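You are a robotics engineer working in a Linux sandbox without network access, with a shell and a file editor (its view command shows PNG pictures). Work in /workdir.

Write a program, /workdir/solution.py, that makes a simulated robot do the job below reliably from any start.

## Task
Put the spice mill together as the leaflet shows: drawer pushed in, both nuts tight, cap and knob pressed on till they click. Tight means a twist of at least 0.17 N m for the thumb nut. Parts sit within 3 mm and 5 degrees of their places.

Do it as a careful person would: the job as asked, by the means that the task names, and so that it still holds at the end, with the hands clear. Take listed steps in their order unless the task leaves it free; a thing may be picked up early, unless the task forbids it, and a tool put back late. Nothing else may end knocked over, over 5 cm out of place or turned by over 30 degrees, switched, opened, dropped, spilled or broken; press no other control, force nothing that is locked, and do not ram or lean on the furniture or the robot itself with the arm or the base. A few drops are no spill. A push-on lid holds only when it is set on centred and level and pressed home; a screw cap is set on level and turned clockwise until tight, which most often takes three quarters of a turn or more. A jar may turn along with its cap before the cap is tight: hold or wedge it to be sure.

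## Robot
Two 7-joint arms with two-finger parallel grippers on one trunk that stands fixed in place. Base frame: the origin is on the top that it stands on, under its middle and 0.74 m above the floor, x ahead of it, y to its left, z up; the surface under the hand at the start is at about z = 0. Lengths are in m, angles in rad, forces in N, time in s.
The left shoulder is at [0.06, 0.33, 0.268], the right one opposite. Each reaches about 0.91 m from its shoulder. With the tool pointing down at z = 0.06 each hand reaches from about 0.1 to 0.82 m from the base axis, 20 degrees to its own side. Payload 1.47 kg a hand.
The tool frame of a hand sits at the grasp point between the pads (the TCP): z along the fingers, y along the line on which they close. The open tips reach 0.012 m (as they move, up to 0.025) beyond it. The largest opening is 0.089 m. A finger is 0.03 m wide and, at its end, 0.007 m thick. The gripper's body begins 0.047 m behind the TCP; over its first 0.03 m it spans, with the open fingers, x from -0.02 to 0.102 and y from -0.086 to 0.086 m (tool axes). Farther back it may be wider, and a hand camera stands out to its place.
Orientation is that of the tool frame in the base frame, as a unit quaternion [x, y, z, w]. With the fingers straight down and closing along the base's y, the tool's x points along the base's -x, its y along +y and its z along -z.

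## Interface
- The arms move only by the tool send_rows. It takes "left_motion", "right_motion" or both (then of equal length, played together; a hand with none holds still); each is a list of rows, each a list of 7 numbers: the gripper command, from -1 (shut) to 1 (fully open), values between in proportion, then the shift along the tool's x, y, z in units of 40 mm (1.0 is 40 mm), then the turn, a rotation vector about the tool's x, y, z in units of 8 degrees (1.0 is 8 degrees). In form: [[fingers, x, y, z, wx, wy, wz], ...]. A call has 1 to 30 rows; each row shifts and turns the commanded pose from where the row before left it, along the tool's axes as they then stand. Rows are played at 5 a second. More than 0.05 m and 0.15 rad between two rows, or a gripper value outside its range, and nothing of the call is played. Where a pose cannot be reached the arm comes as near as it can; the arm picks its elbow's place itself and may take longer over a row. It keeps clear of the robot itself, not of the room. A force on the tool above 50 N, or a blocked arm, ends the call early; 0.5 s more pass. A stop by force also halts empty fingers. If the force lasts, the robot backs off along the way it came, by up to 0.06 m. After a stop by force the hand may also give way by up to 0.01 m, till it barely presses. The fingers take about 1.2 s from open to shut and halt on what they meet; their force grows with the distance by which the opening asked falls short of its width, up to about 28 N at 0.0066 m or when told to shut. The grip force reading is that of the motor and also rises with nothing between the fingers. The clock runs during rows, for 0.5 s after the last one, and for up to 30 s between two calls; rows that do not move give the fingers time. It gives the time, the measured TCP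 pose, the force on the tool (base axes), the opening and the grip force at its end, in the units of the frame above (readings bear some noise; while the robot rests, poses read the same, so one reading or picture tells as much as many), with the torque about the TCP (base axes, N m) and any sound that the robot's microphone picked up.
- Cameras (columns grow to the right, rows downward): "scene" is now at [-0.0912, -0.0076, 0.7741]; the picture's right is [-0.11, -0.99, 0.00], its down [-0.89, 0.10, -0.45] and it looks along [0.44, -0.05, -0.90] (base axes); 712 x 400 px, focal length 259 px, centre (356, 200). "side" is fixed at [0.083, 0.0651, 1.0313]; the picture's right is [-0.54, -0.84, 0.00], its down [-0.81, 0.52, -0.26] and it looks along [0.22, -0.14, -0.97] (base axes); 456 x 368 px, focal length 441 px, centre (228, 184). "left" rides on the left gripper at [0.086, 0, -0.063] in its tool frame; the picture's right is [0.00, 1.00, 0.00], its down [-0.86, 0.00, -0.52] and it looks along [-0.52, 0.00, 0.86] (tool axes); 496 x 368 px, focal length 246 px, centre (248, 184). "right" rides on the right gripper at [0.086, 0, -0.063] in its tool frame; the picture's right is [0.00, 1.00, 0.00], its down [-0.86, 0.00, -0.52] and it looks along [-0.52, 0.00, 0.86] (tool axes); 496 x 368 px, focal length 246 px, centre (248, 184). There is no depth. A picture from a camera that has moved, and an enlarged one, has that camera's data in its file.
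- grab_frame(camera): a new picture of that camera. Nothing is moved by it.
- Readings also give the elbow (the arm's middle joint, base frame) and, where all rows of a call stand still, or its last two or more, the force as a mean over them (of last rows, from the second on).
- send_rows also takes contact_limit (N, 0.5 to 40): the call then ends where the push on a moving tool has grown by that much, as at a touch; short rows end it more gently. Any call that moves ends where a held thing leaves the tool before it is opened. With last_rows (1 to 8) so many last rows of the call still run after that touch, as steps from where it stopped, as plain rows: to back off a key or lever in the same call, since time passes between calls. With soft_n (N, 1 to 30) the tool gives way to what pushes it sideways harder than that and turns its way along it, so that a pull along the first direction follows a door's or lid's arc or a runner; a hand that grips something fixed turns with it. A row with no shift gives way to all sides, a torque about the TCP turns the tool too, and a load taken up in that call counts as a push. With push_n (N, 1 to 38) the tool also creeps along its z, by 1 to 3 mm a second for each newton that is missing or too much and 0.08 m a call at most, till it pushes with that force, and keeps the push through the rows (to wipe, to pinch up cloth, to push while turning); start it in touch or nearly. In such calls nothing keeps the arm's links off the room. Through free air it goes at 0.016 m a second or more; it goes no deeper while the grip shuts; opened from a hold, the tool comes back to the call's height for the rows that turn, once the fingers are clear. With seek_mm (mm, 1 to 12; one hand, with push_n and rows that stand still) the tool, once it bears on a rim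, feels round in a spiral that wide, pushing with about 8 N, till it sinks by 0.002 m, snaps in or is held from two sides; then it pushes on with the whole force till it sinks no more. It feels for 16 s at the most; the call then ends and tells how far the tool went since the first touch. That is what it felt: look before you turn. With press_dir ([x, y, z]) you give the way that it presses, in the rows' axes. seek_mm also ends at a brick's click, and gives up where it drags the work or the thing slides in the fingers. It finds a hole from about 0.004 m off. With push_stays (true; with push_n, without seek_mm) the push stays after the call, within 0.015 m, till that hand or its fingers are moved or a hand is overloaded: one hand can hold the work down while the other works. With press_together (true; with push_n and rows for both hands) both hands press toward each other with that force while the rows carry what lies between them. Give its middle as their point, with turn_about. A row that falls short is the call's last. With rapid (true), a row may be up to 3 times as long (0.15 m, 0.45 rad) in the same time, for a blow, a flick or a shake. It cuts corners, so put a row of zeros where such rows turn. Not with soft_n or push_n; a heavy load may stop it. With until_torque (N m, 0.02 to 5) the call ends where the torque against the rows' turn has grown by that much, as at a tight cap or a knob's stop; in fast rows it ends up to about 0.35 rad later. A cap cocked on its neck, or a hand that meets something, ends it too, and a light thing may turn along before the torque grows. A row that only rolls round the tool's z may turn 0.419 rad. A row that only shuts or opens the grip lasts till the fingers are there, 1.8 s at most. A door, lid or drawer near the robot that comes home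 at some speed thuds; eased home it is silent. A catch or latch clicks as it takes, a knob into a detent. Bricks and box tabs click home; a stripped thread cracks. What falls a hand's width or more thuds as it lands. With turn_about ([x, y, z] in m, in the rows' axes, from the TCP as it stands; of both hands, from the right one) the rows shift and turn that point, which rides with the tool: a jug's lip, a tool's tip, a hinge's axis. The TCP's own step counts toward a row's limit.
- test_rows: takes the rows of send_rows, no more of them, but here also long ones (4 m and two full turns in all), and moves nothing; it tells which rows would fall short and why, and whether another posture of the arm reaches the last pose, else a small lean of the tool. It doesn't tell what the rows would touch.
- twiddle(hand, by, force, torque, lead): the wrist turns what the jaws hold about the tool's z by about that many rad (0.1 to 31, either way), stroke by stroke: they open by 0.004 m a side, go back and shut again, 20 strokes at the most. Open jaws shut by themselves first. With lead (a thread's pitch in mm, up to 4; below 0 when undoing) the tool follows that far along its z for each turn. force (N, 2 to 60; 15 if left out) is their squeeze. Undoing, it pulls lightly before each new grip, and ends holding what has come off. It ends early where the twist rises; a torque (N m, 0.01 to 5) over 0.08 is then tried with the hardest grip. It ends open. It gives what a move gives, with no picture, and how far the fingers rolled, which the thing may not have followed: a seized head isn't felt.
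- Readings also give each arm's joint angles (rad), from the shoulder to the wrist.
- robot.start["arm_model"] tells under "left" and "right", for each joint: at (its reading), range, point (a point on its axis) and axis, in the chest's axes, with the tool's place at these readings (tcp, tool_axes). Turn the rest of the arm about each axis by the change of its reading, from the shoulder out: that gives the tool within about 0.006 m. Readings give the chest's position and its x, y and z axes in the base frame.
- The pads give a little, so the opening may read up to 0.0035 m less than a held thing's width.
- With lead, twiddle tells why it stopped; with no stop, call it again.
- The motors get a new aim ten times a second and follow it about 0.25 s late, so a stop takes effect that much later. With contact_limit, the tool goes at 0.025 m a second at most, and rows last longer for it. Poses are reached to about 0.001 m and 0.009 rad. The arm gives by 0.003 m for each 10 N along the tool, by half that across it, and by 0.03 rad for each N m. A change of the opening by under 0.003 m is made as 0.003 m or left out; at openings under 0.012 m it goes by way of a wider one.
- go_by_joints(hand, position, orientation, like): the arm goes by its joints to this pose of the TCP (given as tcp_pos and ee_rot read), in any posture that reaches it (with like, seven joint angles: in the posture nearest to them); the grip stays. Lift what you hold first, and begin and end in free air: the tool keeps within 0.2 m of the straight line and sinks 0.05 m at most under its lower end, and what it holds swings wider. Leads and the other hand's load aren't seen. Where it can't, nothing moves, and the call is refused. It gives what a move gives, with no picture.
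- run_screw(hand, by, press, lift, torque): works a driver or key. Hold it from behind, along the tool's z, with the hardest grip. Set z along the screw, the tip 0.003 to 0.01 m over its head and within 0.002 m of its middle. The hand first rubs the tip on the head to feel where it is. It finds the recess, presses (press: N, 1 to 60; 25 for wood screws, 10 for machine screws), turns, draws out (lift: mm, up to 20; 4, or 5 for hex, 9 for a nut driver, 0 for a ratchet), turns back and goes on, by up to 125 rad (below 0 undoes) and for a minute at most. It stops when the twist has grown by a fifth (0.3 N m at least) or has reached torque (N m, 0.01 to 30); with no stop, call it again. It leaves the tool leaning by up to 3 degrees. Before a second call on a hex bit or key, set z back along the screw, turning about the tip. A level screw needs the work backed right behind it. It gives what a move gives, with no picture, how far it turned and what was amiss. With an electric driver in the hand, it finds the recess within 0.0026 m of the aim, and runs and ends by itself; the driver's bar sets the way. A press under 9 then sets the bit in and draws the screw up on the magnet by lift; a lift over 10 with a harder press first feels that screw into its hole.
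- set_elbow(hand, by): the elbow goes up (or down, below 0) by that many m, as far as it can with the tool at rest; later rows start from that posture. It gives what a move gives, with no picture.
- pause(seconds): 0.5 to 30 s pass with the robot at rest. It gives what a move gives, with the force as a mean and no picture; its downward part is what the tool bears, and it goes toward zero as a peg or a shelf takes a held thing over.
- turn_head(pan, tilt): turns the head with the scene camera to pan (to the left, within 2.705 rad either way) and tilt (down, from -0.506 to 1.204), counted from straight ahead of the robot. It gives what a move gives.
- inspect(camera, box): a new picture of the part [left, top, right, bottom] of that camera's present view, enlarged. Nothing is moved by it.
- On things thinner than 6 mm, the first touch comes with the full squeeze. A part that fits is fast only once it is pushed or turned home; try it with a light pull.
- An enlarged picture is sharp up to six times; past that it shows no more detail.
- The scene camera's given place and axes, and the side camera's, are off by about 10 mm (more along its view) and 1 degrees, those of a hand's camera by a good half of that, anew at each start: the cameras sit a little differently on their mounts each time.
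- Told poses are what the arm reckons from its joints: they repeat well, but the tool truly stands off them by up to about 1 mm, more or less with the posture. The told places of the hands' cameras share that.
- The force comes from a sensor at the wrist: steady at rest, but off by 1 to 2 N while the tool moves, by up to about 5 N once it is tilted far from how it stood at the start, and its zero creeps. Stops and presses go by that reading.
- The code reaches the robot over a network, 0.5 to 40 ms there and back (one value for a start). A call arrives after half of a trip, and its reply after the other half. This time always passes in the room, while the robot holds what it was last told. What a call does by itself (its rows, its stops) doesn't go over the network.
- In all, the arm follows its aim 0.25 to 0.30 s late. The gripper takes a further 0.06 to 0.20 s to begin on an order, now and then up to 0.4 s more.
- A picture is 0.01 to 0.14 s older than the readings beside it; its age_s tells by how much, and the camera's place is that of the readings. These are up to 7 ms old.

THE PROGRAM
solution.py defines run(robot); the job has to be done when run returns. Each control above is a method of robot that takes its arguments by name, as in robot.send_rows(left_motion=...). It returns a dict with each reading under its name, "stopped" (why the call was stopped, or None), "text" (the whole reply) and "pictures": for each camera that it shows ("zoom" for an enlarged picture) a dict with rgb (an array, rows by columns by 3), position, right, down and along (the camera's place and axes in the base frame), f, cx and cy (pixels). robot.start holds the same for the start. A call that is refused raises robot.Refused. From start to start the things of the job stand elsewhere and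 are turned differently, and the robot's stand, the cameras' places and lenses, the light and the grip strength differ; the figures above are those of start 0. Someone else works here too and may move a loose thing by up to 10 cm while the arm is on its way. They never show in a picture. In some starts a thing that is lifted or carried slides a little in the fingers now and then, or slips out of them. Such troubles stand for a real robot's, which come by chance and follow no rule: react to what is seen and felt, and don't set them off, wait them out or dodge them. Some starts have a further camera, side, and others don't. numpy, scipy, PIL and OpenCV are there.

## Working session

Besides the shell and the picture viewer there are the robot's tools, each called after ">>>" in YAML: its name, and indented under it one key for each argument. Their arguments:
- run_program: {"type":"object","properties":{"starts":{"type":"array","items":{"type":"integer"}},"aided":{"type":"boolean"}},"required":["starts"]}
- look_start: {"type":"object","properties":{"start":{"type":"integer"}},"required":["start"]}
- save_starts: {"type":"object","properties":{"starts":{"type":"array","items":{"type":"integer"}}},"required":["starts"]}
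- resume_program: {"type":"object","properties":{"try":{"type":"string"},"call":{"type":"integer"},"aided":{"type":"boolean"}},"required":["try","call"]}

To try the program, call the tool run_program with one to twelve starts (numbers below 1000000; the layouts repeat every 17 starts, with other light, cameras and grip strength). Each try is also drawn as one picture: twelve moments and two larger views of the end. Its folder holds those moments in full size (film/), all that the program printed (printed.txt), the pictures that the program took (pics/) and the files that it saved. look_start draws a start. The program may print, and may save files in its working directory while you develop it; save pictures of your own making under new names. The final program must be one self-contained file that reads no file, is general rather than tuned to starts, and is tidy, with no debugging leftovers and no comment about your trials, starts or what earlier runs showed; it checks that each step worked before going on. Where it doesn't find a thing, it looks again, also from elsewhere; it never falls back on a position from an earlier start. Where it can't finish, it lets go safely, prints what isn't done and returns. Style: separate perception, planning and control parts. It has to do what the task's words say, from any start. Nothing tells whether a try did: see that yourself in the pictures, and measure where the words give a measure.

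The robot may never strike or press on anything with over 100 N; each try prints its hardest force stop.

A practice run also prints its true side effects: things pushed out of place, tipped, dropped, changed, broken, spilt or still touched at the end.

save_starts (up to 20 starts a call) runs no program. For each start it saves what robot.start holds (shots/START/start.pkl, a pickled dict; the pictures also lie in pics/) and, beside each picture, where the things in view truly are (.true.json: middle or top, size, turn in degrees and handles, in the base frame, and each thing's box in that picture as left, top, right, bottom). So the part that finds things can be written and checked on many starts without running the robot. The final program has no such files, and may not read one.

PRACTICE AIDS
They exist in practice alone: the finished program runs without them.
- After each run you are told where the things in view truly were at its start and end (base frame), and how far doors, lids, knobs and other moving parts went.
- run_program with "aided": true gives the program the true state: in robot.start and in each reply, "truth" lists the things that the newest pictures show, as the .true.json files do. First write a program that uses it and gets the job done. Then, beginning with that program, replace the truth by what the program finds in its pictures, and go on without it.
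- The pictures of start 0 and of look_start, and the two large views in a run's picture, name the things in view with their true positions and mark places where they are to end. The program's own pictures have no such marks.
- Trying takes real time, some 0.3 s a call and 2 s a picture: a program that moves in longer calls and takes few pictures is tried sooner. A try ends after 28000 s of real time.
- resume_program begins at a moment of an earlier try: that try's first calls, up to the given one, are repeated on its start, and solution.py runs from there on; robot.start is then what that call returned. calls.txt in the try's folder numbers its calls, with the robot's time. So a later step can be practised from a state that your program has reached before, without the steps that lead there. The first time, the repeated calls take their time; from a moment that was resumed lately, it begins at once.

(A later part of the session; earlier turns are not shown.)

```bash
cd /workdir; cat src/n_planner.py
```

```text
# ======================================================================================
# Planning: what a hand is to do
# ======================================================================================
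SIDES = {"left": 1, "right": -1}
LENS, SIGHT = np.array([86, 0, -63]) * MM, turn(-27 * DEG * EY) @ EZ
KNOB_STACK = 48 * MM
LIFT = [0.015 * EZ, 0.04 * EZ, 0.075 * EZ]
# Where the left hand surveys the table from: its place, its camera's side and its pitch in degrees.
OVERLOOKS = [((0.40, 0.20, 0.38), 0, 8), ((0.36, 0.27, 0.36), -90, 15), ((0.30, 0.08, 0.36), -30, -5)]


def looking_at(point, distance, camera_side, pitch):
    R = pointing_down(camera_side, pitch)
    return Pose(point - R @ (LENS + distance * SIGHT), R)


def cheapest(options, plan, patience=24):
    """The cheapest of the first plans that are found. An option is a cost and the planning function's arguments."""
    best = None
    for cost, *arguments in sorted(options, key=lambda option: option[0]):
        if patience == 0 or best and cost >= best.cost:
            break
        if found := plan(*arguments):
            found, patience = copy.copy(found), patience - 1
            found.cost += cost
            best = found if not best or found.cost < best.cost else best
    return best


class Stance:
    """How an arm brings its tool to a pose: from the last of the offsets of its way, where it has these joints."""

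    def __init__(self, side, tool, way, joints, opening=None, cost=0.0):
        self.side, self.tool, self.way, self.joints = side, tool, way, joints
        self.opening, self.cost = opening, cost

    @property
    def poses(self):
        return [self.tool] + [self.tool.shifted(offset) for offset in self.way]

    @property
    def start(self):
        return self.poses[-1]


class Transfer:
    """A grasp, the stance in which it is taken, and the stance in which the part is let go."""

    def __init__(self, grasp, take, leave):
        self.grasp, self.take, self.leave, self.cost = grasp, take, leave, take.cost + leave.cost


class Planner:
    def __init__(self, chains, scene):
        self.chains, self.scene = chains, scene
        self.rests = {side: self.in_the_open(side, (0.27, 0.5, 0.38), 0, 0) for side in SIDES}
        resting = {side: chains[side].body(rest.joints) + [empty_hand(WIDEST).body(rest.tool)]
                   for side, rest in self.rests.items()}
        self.arms = {side: resting[other] + [Thing(Mesh(cylinder(72, -80, 75, ROBOT)), Pose(chains[side].points[0]))]
                     for side, other in itertools.permutations(SIDES)}
        self.barred, self.leeway, self.busy = [], 0.0, None

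    def in_the_open(self, side, place, camera_side, pitch):
        """A stance high over the table, given as for the left arm."""
        tool = Pose(np.array(place) * [1, SIDES[side], 1], pointing_down(SIDES[side] * camera_side * DEG, pitch * DEG))
        return Stance(side, tool, [], self.chains[side].solve(tool))

    def bar(self, stance):
        """Rule out a stance that did not work, and those close to it."""
        self.barred.append((stance.side, stance.tool))

    def rooms(self, things):
        return {side: Room(things + self.arms[side]) for side in SIDES}

    def strain(self, side, p, R):
        """How awkward tool poses are for an arm."""
        out = (p - 0.15 * R[..., 2] - self.chains[side].points[0])[..., :2]
        reach = np.linalg.norm(out, axis=-1)
        return (4 * (reach - 0.42) ** 2 + 0.1 * (1 - dots(out, R[..., :2, 0]) / reach) + 2.2 * (1 + R[..., 2, 2])
                + 0.15 * (side != self.busy))

    def reach(self, side, tool, way, room):
        """The stance for a tool pose and its way, if the arm can take it."""
        if any(side == other and norm(tool.step_to(pose) * np.repeat([1, 0.06], 3)) < 0.025 for other, pose in self.barred):
            return None
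        key = side, *np.rint(np.r_[tool.p * 60, tool.R.ravel() * 8, np.ravel(way) * 60])
        if key in room.out_of_reach:
            return None
        chain = self.chains[side]
        joints, cost = chain.solve(tool), 0.0
        for offset in [0 * EZ, *way]:
            joints = joints if joints is None else chain.follow(tool.shifted(offset), joints)
            if joints is None or room.for_arm(chain, joints) < 0:
                room.out_of_reach.add(key)
                return None
            cost = max(cost, 0.15 * abs(joints[4]) + 3 * max(0, 0.4 - abs(joints[5])) + max(0, joints[3] - 2.75) * 3)
        return Stance(side, tool, way, joints, cost=cost)

    def stance(self, side, tool, way, width, room, gripped=(), spares=(16 * MM, 8 * MM)):
        """The stance in which the fingers open and shut on something of a width, if there is room for it."""
        shut = room.for_hand(tool, empty_hand(width))
        if shut < -self.leeway:
            return None
        gaps = {}
        for opening in (min(width + spare, WIDEST) for spare in spares):
            gap, boxes = shut, empty_hand(opening)
            for pose in (tool.shifted(offset) for offset in [0 * EZ, *way]):
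                if gap >= -self.leeway:
                    gap = min([gap, room.for_hand(pose, boxes)] + [boxes.gap(pose, thing.cloud) for thing in gripped])
            gaps[opening] = gap
            if gap > 3 * MM:
                break
        opening = max(gaps, key=gaps.get)
        stance = self.reach(side, tool, way, room) if gaps[opening] >= -self.leeway else None
        if stance:
            stance.opening = opening
            stance.cost += 1.5 * max(0, 1 - gaps[opening] / (7 * MM)) ** 2
        return stance

    def transfer(self, thing, leaving, upright):
        """The best way to take a thing such that leaving(side, grasp) finds a stance to let it go in."""
        places, turns, widths, costs, families = grasp_table(thing.kind)
        p, R = thing.pose(places), thing.pose.R @ turns
        low = p[:, 2] + R[:, 2, 2] * tip_reach(widths) - abs(R[:, 2, 0]) * 15.6 * MM - abs(R[:, 2, 1]) * widths / 2
        floor = ground(thing.corners, self.scene.fixed).min()
        likely = np.flatnonzero((R[:, 2, 2] < -0.38) & (abs(R[:, 2, 1]) < 0.5) & (low > floor))
        rooms, leaves = self.rooms(self.scene.without(thing)), {}
        lifts = (0.015, 0.04, 0.075 if thing.middle[2] < CASE_TOP else 0.11)

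        def plan(side, k):
            grasp = Grasp(Pose(places[k], turns[k]), widths[k], (side, families[k]))
            if leaves.get(grasp.family, True) is None:
                return None
            tool = thing.pose * grasp.pose
            up = unit(EZ - tool.R[2, 1] * tool.R[:, 1])
            take = self.stance(side, tool, [up * lift for lift in lifts], grasp.width, rooms[side], [thing])
            if take and grasp.family not in leaves:
                leaves[grasp.family] = leaving(side, grasp)
            return take and leaves[grasp.family] and Transfer(grasp, take, leaves[grasp.family])

        costs = costs[likely] + (R[likely, 2, 1] / 0.25) ** 2 + upright * (1 + turns[likely, 2, 2])
        return cheapest([(cost, side, k) for side in SIDES for cost, k in
                         zip(costs + self.strain(side, p[likely], R[likely]), likely)], plan, 40)

    def seating(self, seat, side, grasp, room):
        """The stance in which a held part is let go at its seat."""
        place, short = self.scene.place_of(seat), seat.short * (seat.kind is DRAWER)
        if seat.kind is NUT and (grasp.pose.R[2, 2] > -0.98 or norm(grasp.pose.p[:2]) > 7 * MM):
            return None
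        way = [place.R @ (seat.way - short) * share for share in (0.25, 0.5, 1)]
        way.append(way[-1] + 0.04 * EZ)

        def plan(pose, tool):
            part = [] if seat.kind is DRAWER else [Thing.of(seat.kind, pose)]
            stance = self.stance(side, tool, way, grasp.width, room, part, (12 * MM, 8 * MM))
            if stance and seat.kind is NUT:
                stance.roll = self.free_roll(stance, place.p, room)
                stance.cost += 1 - 0.15 * stance.roll + norm(grasp.pose.p[:2]) / (5 * MM)
                return stance if stance.roll > 1.5 else None
            return stance

        poses = [place * level(short, yaw) for yaw in seat.yaws]
        return cheapest([(self.strain(side, tool.p, tool.R), pose, tool)
                         for pose in poses if (tool := pose * grasp.pose).R[2, 2] < 0.1], plan, 24 if seat.kind is NUT else 8)

    def free_roll(self, stance, axis, room):
        """How far the tool can turn clockwise about the upright through a point."""
        most = 2.7 - self.chains[stance.side].twist(stance.joints)
        for angle in np.arange(0.2, most, 0.2):
            if room.for_hand(stance.tool.turned(-angle * EZ, axis), empty_hand(stance.opening)) < 0:
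                return angle - 0.2
        return most

    def screwing(self, seat, nut):
        """The stance in which the upright tool begins a stroke on a nut that is at its seat."""
        rooms, handle = self.rooms(self.scene.without(nut)), HANDLES[NUT][0]
        grasp = Grasp(Pose((11 * MM + tip_reach(handle.width)) * EZ, pointing_down(0)), handle.width)
        return cheapest([(0, side) for side in SIDES], lambda side: self.seating(seat, side, grasp, rooms[side]))

    def seat_rooms(self):
        """The rooms at the mill, once whatever lies loose in the way is cleared."""
        return self.rooms(self.scene.fixed + self.scene.mill)

    def mounting(self, thing, seat):
        rooms = self.seat_rooms()
        return self.transfer(thing, lambda side, grasp: self.seating(seat, side, grasp, rooms[side]), True)

    def sweep(self, stance, load=None):
        """What the hand and its load pass through in a stance."""
        boxes = Boxes(stance.opening, load)
        return [(pose, boxes) for pose in stance.poses]

    def in_the_way(self, sweep, things):
        return [thing for thing in things if thing.kind is not CUTTING_BOARD and swept_gap(sweep, thing.cloud) < 4 * MM]

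    def free_spots(self, thing, sweep):
        """Level places in easy reach where a thing can lie clear of all else and of a sweep, each with its cost."""
        others, offsets = self.scene.without(thing), thing.mesh.points - thing.mesh.middle
        radius = max(np.linalg.norm(offsets[:, :2], axis=1).max(), offsets[:, 2].max())
        spots = np.array([(x, y, 0) for x in np.arange(0.13, 0.55, 0.015) for y in np.arange(-0.45, 0.45, 0.015)])
        around = np.array([heading(angle) for angle in np.arange(8) * np.pi / 4])
        heights = ground(spots[:, None] + around * (radius + 8 * MM), others)
        spots[:, 2] = heights[:, 0]
        points = Room(others).points
        gaps, far = (cKDTree(points[(points[:, 2] > low) & (points[:, 2] < 0.13), :2]).query(spots[:, :2])[0]
                     for low in (-1, 0.07))
        reach = np.max([-abs(np.linalg.norm((spots - chain.points[0])[:, :2], axis=1) - 0.36)
                        for chain in self.chains.values()], 0)
        costs = (2 * np.maximum(0, 1 - (gaps - radius) / 0.05) ** 2 + 2 * np.maximum(0, 1 - far / 0.13) ** 2
                 + 20 * reach ** 2 + 0.5 * np.linalg.norm(spots - thing.middle, axis=1) + 0.3 * (spots[:, 2] < BOARD_TOP))
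        shape = np.vstack([around * share * (radius + 0.015) + z * EZ
                           for share in (0.5, 1) for z in np.linspace(0.005, 2 * radius, 3)])
        found = []
        for k in np.argsort(costs):
            if (np.ptp(heights[k]) == 0 and gaps[k] > radius + 0.012 and spots[k, 2] < CASE_TOP
                    and all(norm(spots[k] - spot) > 0.028 for _, spot in found) and swept_gap(sweep, spots[k] + shape) > 0):
                found.append((costs[k], spots[k]))
                if len(found) == 24:
                    break
        return found

    def setting_down(self, kind, side, grasp, upright, spots, room):
        """The stance in which a held part is set down on one of the spots, upright or else on its side."""
        def askew(pitch):
            tilt = Pose(R=pointing_down(0, pitch) @ grasp.pose.R.T).tilt
            return tilt / safe_tilt(kind) if upright else abs(tilt - (97 if kind is SPINDLE else 90) * DEG) / (12 * DEG)

        options = []
        for pitch in np.arange(-30, 61, 5) * DEG:
            part = Thing.of(kind, Pose(R=pointing_down(0, pitch)) * grasp.pose.inverse())
            tool = Pose(-np.r_[part.middle[:2], part.cloud[:, 2].min()], pointing_down(0, pitch))
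            heights = tool(empty_hand(grasp.width).corners)[..., 2].min(1)
            drop = max(0, MM - heights[:6].min(), 6 * MM - heights[6:].min())
            if askew(pitch) <= 1 and drop < (6 if upright else 12) * MM:
                tools = [(cost, level(spot + drop * EZ, yaw) * tool) for cost, spot in spots for yaw in np.arange(12) * 30 * DEG]
                options += [(cost + askew(pitch) ** 2 + drop / (4 * MM) + self.strain(side, pose.p, pose.R), pose)
                            for cost, pose in tools]
        return cheapest(options, lambda tool: self.stance(side, tool, LIFT, grasp.width, room,
                                                          [Thing.of(kind, tool * grasp.pose.inverse())]), 3)

    def shifting(self, thing, upright, sweep):
        """A transfer that leaves the thing on a free spot."""
        spots, rooms = self.free_spots(thing, sweep), self.rooms(self.scene.without(thing))
        return self.transfer(thing, lambda side, grasp: self.setting_down(thing.kind, side, grasp, upright, spots, rooms[side]), upright)

    def pushing(self, knob):
        """A transfer of the drawer's knob from where it is to where it belongs."""
        rooms, place = self.rooms(self.scene.fixed + [self.scene.case]), self.scene.place_of(SEATS[0])
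        over = place.R @ [0, -8 * MM, tip_reach(DRAWER_KNOB_WIDTH) - 7 * MM]

        def plan(side, R):
            take, leave = (self.stance(side, Pose(point + over, R), LIFT, DRAWER_KNOB_WIDTH, rooms[side])
                           for point in (knob, place(DRAWER_KNOB + 1.5 * MM * EZ)))
            return take and leave and Transfer(None, take, leave)

        turns = [pointing_down(place.yaw + angle) for angle in (np.pi / 2, -np.pi / 2)]
        return cheapest([(self.strain(side, knob, R), side, R) for side in SIDES for R in turns], plan)

    def gripping(self, point, width, yaws, gripped, spares=(16 * MM, 8 * MM)):
        """The stance of an upright tool whose tips shut about a point, with the camera toward one of the yaws."""
        rooms = self.rooms(self.scene.without(*gripped))
        tools = [Pose(point + tip_reach(width) * EZ, pointing_down(yaw)) for yaw in yaws]
        return cheapest([(self.strain(side, tool.p, tool.R), side, tool) for side in SIDES for tool in tools],
                        lambda side, tool: self.stance(side, tool, [0.02 * EZ, 0.06 * EZ], width, rooms[side], (), spares))

    def pinching(self, crank, knob):
        """The stance of a level tool with one finger under the crank's end and the other over the knob."""
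        rooms, options = self.rooms(self.scene.without(crank, knob)), []
        frame = level(crank.pose.p, crank.pose.yaw)
        for side, angle, sense in itertools.product(SIDES, np.arange(-90, 91, 15) * DEG, (1, -1)):
            y, z = sense * EZ, -frame.R @ heading(angle)
            middle = frame([CRANK_PIN[0], 0, KNOB_STACK / 2 - MM]) - z * (tip_reach(KNOB_STACK) - 13 * MM)
            options.append((0.3 * angle ** 2, side, Pose(middle, np.c_[cross(y, z), y, z])))

        def plan(side, tool):
            way = [-tool.R[:, 2] * 0.025, -tool.R[:, 2] * 0.055, -tool.R[:, 2] * 0.055 + 0.09 * EZ]
            return self.stance(side, tool, way, KNOB_STACK, rooms[side], [crank, knob], [18 * MM])

        return cheapest(options, plan)

    def drawer_can_go_in(self, case):
        """Whether, with the case at a pose, a hand has room to put the drawer in and to pinch the knob on."""
        trial = copy.copy(self)
        trial.scene = copy.copy(self.scene)
        trial.scene.mill, trial.scene.loose, trial.barred = [Thing.of(CASE, case)], [], []
        rooms = trial.seat_rooms()
        grasps = [Grasp(Pose((0, 0.014, 0.013 + tip_reach(0.08)), pointing_down(s * np.pi / 2)), 0.08) for s in (1, -1)]
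        stances = [(grasp, trial.seating(SEATS[0], side, grasp, rooms[side])) for side in SIDES for grasp in grasps]
        return (any(stance and not self.in_the_way(self.sweep(stance, grasp.load(DRAWER)), self.scene.fixed)
                    for grasp, stance in stances)
                and trial.pinching(*(Thing.of(seat.kind, case * Pose(seat.place)) for seat in (SEATS[-3], SEATS[-1]))))

    def turning_case(self):
        """The stance in which the case is gripped to turn its front to the robot, and the sweep of that turn."""
        case, rooms = self.scene.case, self.rooms(self.scene.fixed)
        inward = unit((self.scene.first(CUTTING_BOARD).pose.p - case.pose.p) * EX)

        def plan(side, grasp, shift, angle):
            moved = case.pose.shifted(shift)
            path = [case.pose] + [moved.turned(angle * share * EZ) for share in np.linspace(0, 1, 19)]
            tools = [pose * grasp.pose for pose in path]
            boxes = Boxes(grasp.width, grasp.load(CASE))
            sweep = [(tool, boxes) for tool in tools]
            if self.in_the_way(sweep, self.scene.fixed):
                return None
            stance = self.reach(side, tools[0], [0.02 * EZ, 0.07 * EZ], rooms[side])
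            joints = stance and stance.joints
            for tool in tools:
                joints = joints if joints is None else self.chains[side].follow(tool, joints, swivel=0.0, margin=0.25)
            if joints is None or not self.drawer_can_go_in(path[-1]):
                return None
            stance.opening, stance.grasp, stance.sweep = grasp.width + 9 * MM, grasp, sweep
            return stance

        grasps = [Grasp(Pose((0, edge * 0.037, 0.067 + tip_reach(0.043)), pointing_down(camera)), 0.043)
                  for edge in (1, -1) for camera in (0, np.pi)]
        facing = wrap(-np.pi / 2 - case.pose.yaw)
        shifts = [inward * x + EY * y for x in (0, 0.015, 0.03, 0.045) for y in (0, 0.02, -0.02)]
        return cheapest([(10 * norm(shift) + 0.1 * abs(angle + off) + abs(off), side, grasp, shift, angle + off)
                         for side in SIDES for grasp in grasps for shift in shifts for off in (0, 0.5, -0.5)
                         for angle in (facing, facing - np.sign(facing) * 2 * np.pi) if abs(angle) < 4], plan, 3)

    def over_board(self, side, along):
        """A stance in which the hand's camera sees its fingers against the board."""
        R, point = pointing_down(0, 25 * DEG), self.scene.first(CUTTING_BOARD).middle + [-0.02, SIDES[side] * along, 0]
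        return self.reach(side, Pose(point + R @ unit(LENS) * 0.2, R), [], self.rooms(self.scene.things)[side])

    def viewpoint(self, thing, earlier, sides=SIDES):
        """A stance from which a hand's camera sees a thing well, and from elsewhere than the earlier eyes."""
        others, rooms = self.scene.without(thing), self.rooms(self.scene.things)
        boxes, middle = empty_hand(WIDEST), thing.middle
        points = thing.pose(thing.mesh.surface(30)[0])
        options = []
        for side, yaw, pitch, far in itertools.product(sides, np.arange(16) * np.pi / 8, (-12, 5, 22), (0, 0.07)):
            tool = looking_at(middle, max(0.19, 2.8 * thing.mesh.radius) + far, yaw, pitch * DEG)
            alike = max((unit(tool(LENS) - middle) @ unit(eye - middle) for eye in earlier), default=0)
            options.append((self.strain(side, tool.p, tool.R) + 5 * far + 0.01 * pitch + 0.12 + 3 * max(alike, 0) ** 4, side, tool))

        def plan(side, tool):
            stance = self.reach(side, tool, [], rooms[side]) if rooms[side].for_hand(tool, boxes, 20 * MM) > 15 * MM else None
            if stance:
                stance.cost += 4 * (met_behind(tool(LENS), points, others)[0] < -2 * MM).mean()
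            return stance

        return cheapest(options, plan, 20)

    def route(self, side, joints, boxes, stance):
        """How far to rise here and over the stance for the joints to go straight between; the joints there."""
        chain, room = self.chains[side], Room(self.scene.things + self.arms[side])
        rises = (0, 0.04, 0.08, 0.14, 0.2)
        here, there = ({rise: chain.follow(chain.forward(q)[0].raised(rise), q, margin=0.03) for rise in rises}
                       for q in (joints, stance.joints))

        def is_free(a, b):
            steps = int(max(np.abs(b - a)[:4].max() / 0.03, np.abs(b - a).max() / 0.12)) + 2
            for share in np.linspace(0, 1, steps)[1:-1]:
                q = a + (b - a) * share
                needed = min(15 * MM, 3 * MM * min(share, 1 - share) * steps)
                if room.for_hand(chain.forward(q)[0], boxes, 20 * MM) < needed or room.for_arm(chain, q) < 0:
                    return False
            return True

        for up, down in sorted(itertools.product(rises, rises), key=sum):
            if here[up] is not None and there[down] is not None and is_free(here[up], there[down]):
                return up, down, there[down]
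        return None
```

```bash
cd /workdir; cat src/o_control.py src/p_mover.py src/q_lookout.py
```

```text
# ======================================================================================
# Control: the robot's hands and head
# ======================================================================================
class Setback(Exception):
    """Something went wrong that a new try may mend."""


def plain(values):
    return [float(value) for value in values]


class Hand:
    """One arm. Its aim is the commanded pose of the tool; its load is a thing in the tool's frame."""

    def __init__(self, rig, side, chain, start):
        self.rig, self.side, self.chain, self.camera = rig, side, chain, Camera(0.005, 0.01)
        self.read(start)
        self.aim, self.asked, self.load, self.width = self.pose, WIDEST, None, 0.0
        self.stance = self.source = None
        self.lens = View.of(self.camera, [[start["pictures"][side]]], [])
        self.mount = self.pose.inverse() * self.lens.told

    def read(self, reply):
        if self.side + "_tcp_pos" in reply:
            position, quaternion, self.force, self.torque, self.joints, opening = (
                np.array(reply[f"{self.side}_{name}"], float)
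                for name in ("tcp_pos", "ee_rot", "force", "moment", "joint angles", "opening"))
            self.pose, self.opening = Pose(position, Rotation.from_quat(quaternion).as_matrix()), float(opening)

    @property
    def held(self):
        return Thing.of(self.load.kind, self.pose * self.load.pose)

    def holds(self, width):
        """Whether the shut fingers stand as they would on something of this width."""
        return max(width - 5 * MM, 0.6 * MM) < self.opening < width + 3.5 * MM

    def finish(self, reply, goal):
        """Take note of how a move ended; returns why it was stopped, if it was."""
        self.aim = self.pose if reply["stopped"] else goal
        if self.load and self.opening < max(0.6 * self.width - 3 * MM, 0.6 * MM):
            lost, self.load = self.load, None
            raise Setback(f"the {lost.kind.name} slipped out of the fingers")
        return reply["stopped"]

    def play(self, poses, **options):
        """Send the tool through the poses, one row each."""
        for first in range(0, len(poses), 30):
            some = poses[first:first + 30]
            rows = [plain([2 * self.asked / WIDEST - 1, *a.local(b.p) / 0.04, *turn_vector(a.R.T @ b.R) / (8 * DEG)])
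                    for a, b in zip([self.aim, *some], some)]
            if stopped := self.finish(self.rig.call("send_rows", **{self.side + "_motion": rows}, **options), some[-1]):
                return stopped
        return None

    def line(self, goal, step, angle=0.12):
        way = self.aim.step_to(goal)
        count = int(max(norm(way[:3]) / step, norm(way[3:]) / angle)) + 1
        return [self.aim.stepped(way * (k + 1) / count) for k in range(count)]

    def goal_for(self, target):
        """The aim that brings the tool to the target, should it stand clearly off its aim now."""
        off = self.pose.step_to(self.aim)
        return target.stepped(off * np.repeat([norm(off[:3]) > 2 * MM, norm(off[3:]) > 0.02], 3))

    def follow(self, poses):
        if stopped := self.play(poses):
            raise Setback(stopped)

    def move(self, target, step=25 * MM):
        self.follow(self.line(self.goal_for(target), step))

    def nudge(self, by, step=25 * MM):
        self.follow(self.line(self.aim.shifted(by), step))

    def feel(self, target, limit=3.0, step=2 * MM):
        """Go toward the target till something is touched; tells whether it was."""
        return bool(self.play(self.line(self.goal_for(target), step), contact_limit=limit))

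    def roll(self, angle, step=0.4, **options):
        """Turn the tool about its own axis."""
        count = int(abs(angle) / step) + 1
        return self.play([self.aim * level((0, 0, 0), angle * (k + 1) / count) for k in range(count)], **options)

    def swing(self, target, joints):
        reply = self.rig.call("go_by_joints", hand=self.side, position=plain(target.p),
                              orientation=plain(Rotation.from_matrix(target.R).as_quat()), like=plain(joints))
        if stopped := self.finish(reply, target):
            raise Setback(stopped)

    def set_opening(self, opening):
        if opening != self.asked:
            self.asked, self.load = min(opening, WIDEST), None
            self.play([self.aim] * (3 if opening == 0 else 1))

    def look(self, points, margin):
        """An enlarged view of what lies about the points."""
        self.rig.call("pause", seconds=0.5)
        self.lens.told = self.pose * self.mount
        pixels = self.lens.project((np.reshape(points, (-1, 1, 3)) + CUBE * margin * 0.7).reshape(-1, 3))
        size = np.array(self.lens.rgb.shape[1::-1])
        low, high = np.clip(pixels.min(0), 0, size), np.clip(pixels.max(0), 0, size)
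        extent = size * np.clip(((high - low) / size).max(), 1 / 6, 1)
        corner = np.clip((low + high - extent) / 2, 0, size - extent)
        return self.rig.view(self.side, corner, extent)


class Rig:
    """The robot as a whole, and the sounds that it has heard."""

    def __init__(self, robot):
        start = robot.start
        chest = Pose(start["chest position"], orthonormal(np.array(start["chest axes"]).T))
        self.robot, self.sounds, self.head = robot, "", Camera(0.01, 0.017)
        self.hands = {side: Hand(self, side, Chain(start["arm_model"][side], chest), start) for side in SIDES}
        self.sizes = {name: np.array(picture["rgb"].shape[1::-1]) for name, picture in start["pictures"].items()}

    def call(self, control, **arguments):
        try:
            reply = getattr(self.robot, control)(**arguments)
        except self.robot.Refused as refusal:
            raise Setback(str(refusal)) from None
        for hand in self.hands.values():
            hand.read(reply)
        self.sounds += str(reply.get("heard") or "")
        return reply

    def view(self, name, corner, extent, columns=1, rows=1):
        """What a camera sees, from enlarged pictures of the given extent that are laid side by side."""
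        corner, extent = np.rint(corner).astype(int), np.floor(extent).astype(int)
        tiles = [[self.call("inspect", camera=name, box=np.r_[corner + extent * [c, r], corner + extent * [c + 1, r + 1]]
                            .clip(0, np.tile(self.sizes[name], 2)).tolist())["pictures"]["zoom"]
                  for c in range(columns)] for r in range(rows)]
        body = []
        for side, hand in self.hands.items():
            body += [Thing(finger_mesh(hand.opening), hand.pose), *hand.chain.body(hand.joints)[:5]]
            if side != name:
                body += [empty_hand(hand.opening).body(hand.pose), *hand.chain.body(hand.joints)[5:]]
        return View.of(self.hands[name].camera if name in self.hands else self.head, tiles, body)

    def head_view(self, tilt):
        self.call("turn_head", pan=0.0, tilt=tilt)
        size = self.sizes["scene"]
        return self.view("scene", size * [1 / 8, 1 / 4], size / 4, 3, 2)

    def wide_view(self, side):
        self.call("pause", seconds=0.5)
        return self.view(side, (0, 0), self.sizes[side] / 2, 2, 2)
# ======================================================================================
# Control: going to stances, taking parts up, and working them in
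# ======================================================================================
PECKS = [heading(angle)[:2] * radius * MM for radius, count in ((0, 1), (0.7, 5), (1.4, 7), (2.2, 9))
         for angle in radius + np.arange(count) * 2 * np.pi / count]
GIVE = 0.2 * MM  # how far the tool yields to each newton from the side


class Mover:
    """Moves one arm at a time; the other waits at its side."""

    def __init__(self, rig, planner):
        self.rig, self.planner, self.scene = rig, planner, planner.scene

    def go(self, hand, stance):
        if stance.opening is not None and not hand.load:
            hand.set_opening(min(hand.asked, max(stance.opening, 15 * MM)))
        route = self.planner.route(hand.side, hand.joints, Boxes(hand.opening, hand.load), stance)
        if route is None:
            return False
        up, down, joints = route
        if up:
            hand.nudge(up * EZ)
        hand.swing(stance.start.raised(down), joints)
        if down:
            hand.nudge(-down * EZ, 15 * MM)
        hand.stance = stance
        if stance.opening is not None and not hand.load:
            hand.set_opening(stance.opening)
        return True

    def park(self, hand):
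        rest = self.planner.rests[hand.side]
        if norm(hand.pose.step_to(rest.tool)) > 0.03 and not self.go(hand, rest):
            hand.nudge(max(rest.tool.p[2] + 0.03 - hand.pose.p[2], 0) * EZ)
            hand.swing(rest.tool, rest.joints)
            hand.stance = rest

    def travel(self, stance):
        """Bring a hand to where the way of a stance begins, and return that hand."""
        if not stance:
            raise Setback("there is no room for the hand")
        hand, self.planner.busy = self.rig.hands[stance.side], stance.side
        for other in self.rig.hands.values():
            if other is not hand:
                self.park(other)
        try:
            if not self.go(hand, stance):
                self.park(hand)
                if not self.go(hand, stance):
                    raise Setback("there is no free way for the arm")
        except Setback:
            self.planner.bar(stance)
            raise
        return hand

    def withdraw(self, hand):
        """Go back along the way of the hand's stance; without a load, let go of whatever is gripped."""
        stance = hand.stance
        if stance and stance.way:
            if not hand.load:
                hand.set_opening(stance.opening)
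            corner, start = stance.poses[-2:]
            for goal, leg in ((corner, unit(stance.way[-2])), (start, unit(start.p - corner.p))):
                if (left := (goal.p - hand.pose.p) @ leg) > 2 * MM:
                    hand.nudge(left * leg, 12 * MM)

    def close_in(self, hand, tool):
        """Feel the way from the start of the hand's stance to a tool pose."""
        for goal, step in ((tool.shifted(hand.stance.way[-2]), 5 * MM), (tool, 3.5 * MM)):
            if hand.feel(goal, 4, step) and norm(hand.pose.p - goal.p) > 2 * MM:
                self.planner.bar(hand.stance)
                raise Setback("the hand met something on its way")

    def grip(self, hand, width):
        hand.set_opening(0)
        if not hand.holds(width):
            raise Setback("the fingers did not shut on the part")

    def pick(self, hand, thing, grasp):
        self.close_in(hand, thing.pose * grasp.pose)
        self.grip(hand, grasp.width)
        self.scene.loose.remove(thing)
        hand.load, hand.width, hand.source = grasp.load(thing.kind), grasp.width, hand.stance
        self.withdraw(hand)

    def release(self, hand, among):
        """Let go of the load, which then counts among the given things, and go straight up from it."""
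        thing, stance = hand.held, hand.stance
        among.append(thing)
        hand.set_opening(stance.opening)
        if unit(stance.way[0]) @ EZ < 0.5:
            hand.stance = Stance(hand.side, hand.pose, [0.04 * EZ, 0.08 * EZ], hand.joints, stance.opening)
        self.withdraw(hand)
        return thing

    def put_down(self, stance):
        hand = self.travel(stance)
        if not hand.feel(stance.poses[1], 4, 5 * MM):
            hand.feel(stance.tool, 3, 3 * MM)
        return self.release(hand, self.scene.loose)

    def work_in(self, hand, tool, out, limit=3.0, overrun=2.5 * MM):
        """Feel the load home to a tool pose against the direction out: yield to its guides, peck round on an edge."""
        across = turn_between(EZ, out)[:, :2]
        calm, best, offset = hand.force, np.inf, np.zeros(2)
        for _ in range(40):
            hand.feel(tool.shifted(across @ offset - overrun * out), limit)
            left, aside = (hand.pose.p - tool.p) @ out, (hand.force - calm) @ across
            if left < 3 * MM:
                return
            if left < best - MM:
                best, centre, pecks, yields = left, offset, iter(PECKS), 0
            if norm(aside) > 1.2 and yields < 4:
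                offset = centre = (hand.pose.p - tool.p) @ across + GIVE * aside
                yields += 1
            elif (peck := next(pecks, None)) is not None:
                offset = centre + peck
            else:
                break
            hand.nudge(1.5 * MM * out)
            hand.feel(tool.shifted(across @ offset + (left + 1.5 * MM) * out), limit)
        raise Setback(f"the {hand.load.kind.name} does not go into its place")

    def come_clear(self):
        """After a setback: back out, and put what is held where it was taken from."""
        for hand in self.rig.hands.values():
            self.withdraw(hand)
            if hand.load:
                self.put_down(hand.source)
# ======================================================================================
# Control: looking
# ======================================================================================
SEEN = 0.4  # the agreement from which a thing counts as seen
HEAD_TILT = 1.12


class Lookout:
    """Takes the cameras where they are needed, and keeps the scene up to date."""

    def __init__(self, rig, mover):
        self.rig, self.mover, self.planner, self.scene = rig, mover, mover.planner, mover.scene
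        self.mill_lost, self.set_ups = False, 0

    def overview(self, overlooks):
        """Wide views of the table: the head's, then the hands'."""
        for hand in self.rig.hands.values():
            self.mover.park(hand)
        views = [self.rig.head_view(HEAD_TILT)]
        for side, overlook in itertools.product(SIDES, overlooks):
            self.mover.travel(self.planner.in_the_open(side, *overlook))
            views.append(self.rig.wide_view(side))
        return views

    def close_views(self, thing, margin, sides=(SIDES, SIDES), shown=None):
        views = []
        for choice in sides:
            if stance := self.planner.viewpoint(thing, [view.pose.p for view in views], choice):
                views.append(self.mover.travel(stance).look((shown or thing).corners, margin))
        if not views:
            raise Setback(f"no camera can get near the {thing.kind.name}")
        return views

    def calibrate(self, hand):
        """Learn how the hand's camera sits, from its own fingers."""
        before, tries = dict(vars(hand.camera)), []
        for stance in filter(None, (self.planner.over_board(hand.side, along) for along in (0.2, 0.11, 0.27))):
            self.mover.travel(stance)
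            sightings = []
            for opening in (55 * MM, 20 * MM):
                hand.set_opening(opening)
                fingers = Thing.of(Kind("fingers", finger_mesh(hand.opening), (0, 0, 0), 15), hand.pose)
                view = hand.look(fingers.corners, 3 * MM)
                view.body = []
                sightings.append((fingers, view))
            vars(hand.camera).update(before)
            tries.append((calibrate_on_fingers(hand.camera, sightings), dict(vars(hand.camera))))
            if tries[-1][0] > 0.72:
                break
        vars(hand.camera).update(max(tries, key=lambda entry: entry[0], default=(0, before))[1])

    def set_up(self):
        """Find what stands on the table, and correct the cameras by it."""
        scene, hands = self.scene, list(self.rig.hands.values())
        scene.__init__()
        for camera in [self.rig.head] + [hand.camera for hand in hands]:
            camera.__init__(*camera.doubt[::3])
        self.set_ups += 1
        head, *views = wide = self.overview(OVERLOOKS[:self.set_ups])
        frame = list(scene.fixed)
        board = self.required(find_level(CUTTING_BOARD, views, frame), "board")
        balance_colours(wide, board, frame)
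        scene.fixed.append(board)
        for hand in hands[::-1]:
            self.calibrate(hand)
        case = self.required(find_level(CASE, views, scene.things), "case")
        scene.mill.append(case)
        board.pose = self.required(find_level(CUTTING_BOARD, views, frame + [case], [board.middle]), "board").pose
        aim_camera(head, [case, board], frame)
        scene.fixed += filter(None, find_surroundings(board, wide, scene.things))

        close = self.close_views(case, 15 * MM, [["left"], ["left"], ["right"], ["right"]])
        doubt = level_doubt(0.01, 0.05)
        adjust([(case, close + views, doubt, 0.6 * MM), (board, views, doubt, 0.6 * MM)], scene.things, 8 * MM,
               [hand.camera for hand in hands])
        face_case(case, close, scene.without(case))
        self.required(agreement(case, close, scene.things)[0] > SEEN, "case")
        adjust([(thing, [head], np.repeat([0.3 * MM, 0.001], 3), 0.3 * MM) for thing in (case, board)], scene.things,
               6 * MM, [self.rig.head])
        adjust([(thing, wide, doubt, 0.5 * MM) for thing in scene.fixed[len(frame):]], scene.things, 6 * MM)
        self.find_parts(wide)

    @staticmethod
    def required(found, name):
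        if not found:
            raise Setback(f"the {name} was not found")
        return found

    def find_parts(self, views, sought=None, barred=()):
        """Look in the views for all parts that are not accounted for; most thoroughly for the one sought."""
        for kind in SEARCH_ORDER:
            for _ in range(sum(s.kind is kind for s in SEATS) - sum(t.kind is kind for t in self.scene.things)):
                thing = find_part(kind, views, self.scene.things, kind is sought, barred if kind is sought else ())
                if thing and agreement(thing, views, self.scene.things)[0] > 0.3:
                    self.scene.loose.append(thing)

    def review(self, overlooks=OVERLOOKS[:1], sought=None, barred=()):
        """Look the table over again: follow the mill, forget what is gone and find what is missing."""
        scene, views = self.scene, self.overview(overlooks)
        mill = scene.whole_mill()
        adjust([(mill, views, level_doubt(5 * MM, 0.05), 0.5 * MM)], scene.fixed, 6 * MM)
        if self.mill_lost or agreement(mill, views, scene.fixed + scene.loose)[0] < SEEN:
            mill = self.required(find_level(mill.kind, views, scene.fixed), "mill")
            face_case(mill, views, scene.fixed)
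            scene.move_mill(mill.pose)
            self.mill_lost = False
        shares = [agreement(thing, views, scene.things) for thing in scene.loose]
        scene.loose = [thing for thing, (share, length) in zip(scene.loose, shares) if share > SEEN or length < 0.02]
        self.find_parts(views, sought, barred)

    def examine(self, thing):
        """Fit a loose part from close by; forget it if it is not there."""
        views = self.close_views(thing, 12 * MM + 0.5 * thing.kind.radius)
        if refit_part(thing, views, self.scene.without(thing)) < SEEN:
            self.scene.loose.remove(thing)
        return thing in self.scene.loose

    def get(self, kind, near):
        """A loose part of the kind, seen from close by. If there is none it is sought, each time from more places."""
        barred = []
        for search in range(5):
            if search:
                self.review(OVERLOOKS[:search], kind if search > 1 else None, barred if search < 4 else ())
            for thing in sorted((t for t in self.scene.loose if t.kind is kind), key=lambda t: norm(t.middle - near)):
                spot = thing.pose(kind.lump)
                if self.examine(thing):
                    return thing
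                barred.append(spot)
        raise Setback(f"the {kind.name} was not found")

    def confirm(self, hand, thing):
        """See from the hand that is about to take a part that it is still there, and just where."""
        view, others, before = hand.look(thing.corners, 10 * MM), self.scene.without(thing), thing.pose
        is_level = abs(before.R[2, 2]) > 0.9999
        doubt = level_doubt(MM, 0.02) if is_level else doubt_about(thing, thing.middle, [0.7 * MM] * 3, [0.02] * 3)
        adjust([(thing, [view], doubt, 0.2 * MM)], others, 2 * MM)
        share, length = agreement(thing, [view], others)
        if share < 0.8 * SEEN and length > 0.02:
            self.scene.loose.remove(thing)
            raise Setback(f"the {thing.kind.name} is no longer where it was")

    def check_load(self, hand):
        """See how the part lies in the fingers."""
        held = hand.held
        if refit_load(held, hand.pose, hand.look(held.corners, 8 * MM), self.scene.things) < 0.7 * SEEN:
            raise Setback(f"the {held.kind.name} does not lie well in the fingers")
        hand.load = Thing.of(held.kind, hand.pose.inverse() * held.pose)

    def follow_mill(self, mill, views, others):
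        if refit_mill(mill, views, self.scene.fixed + self.scene.loose + others) < SEEN:
            self.mill_lost = True
            raise Setback("the mill is no longer where it was")
        self.scene.move_mill(mill.pose)

    def check_mill(self, hand):
        """See from this hand just where the mill stands."""
        mill = self.scene.whole_mill()
        self.follow_mill(mill, [hand.look(mill.corners, 0)], [hand.held] if hand.load else [])

    def inspect_mill(self, *parts):
        """Fit parts of the mill anew, against the rest of it. Returns the agreement of the first."""
        scene, rest = self.scene, self.scene.whole_mill(but=parts[0])
        views = self.close_views(parts[0], 0, shown=scene.whole_mill())
        apart = [] if parts[0] is scene.case else [parts[0]]
        self.follow_mill(rest, views, apart)
        for view in views:
            steady(view, rest, scene.fixed + scene.loose + apart)
        for thing in parts:
            if thing.kind is DRAWER:
                refit_drawer(thing, scene.case, views, scene.without(thing))
            elif thing.kind is SPINDLE:
                adjust([(thing, views, np.r_[[0.2 * MM] * 3, 0.03, 0.03, 1e-3], 0.15 * MM)], scene.things, 4 * MM)
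            elif thing.kind is not CASE:
                adjust([(thing, views, doubt_about(thing, thing.middle, [2 * MM] * 3, [0.04] * 3), 0.15 * MM)],
                       scene.things, 4 * MM)
        return agreement(parts[0], views, scene.things)[0]
```

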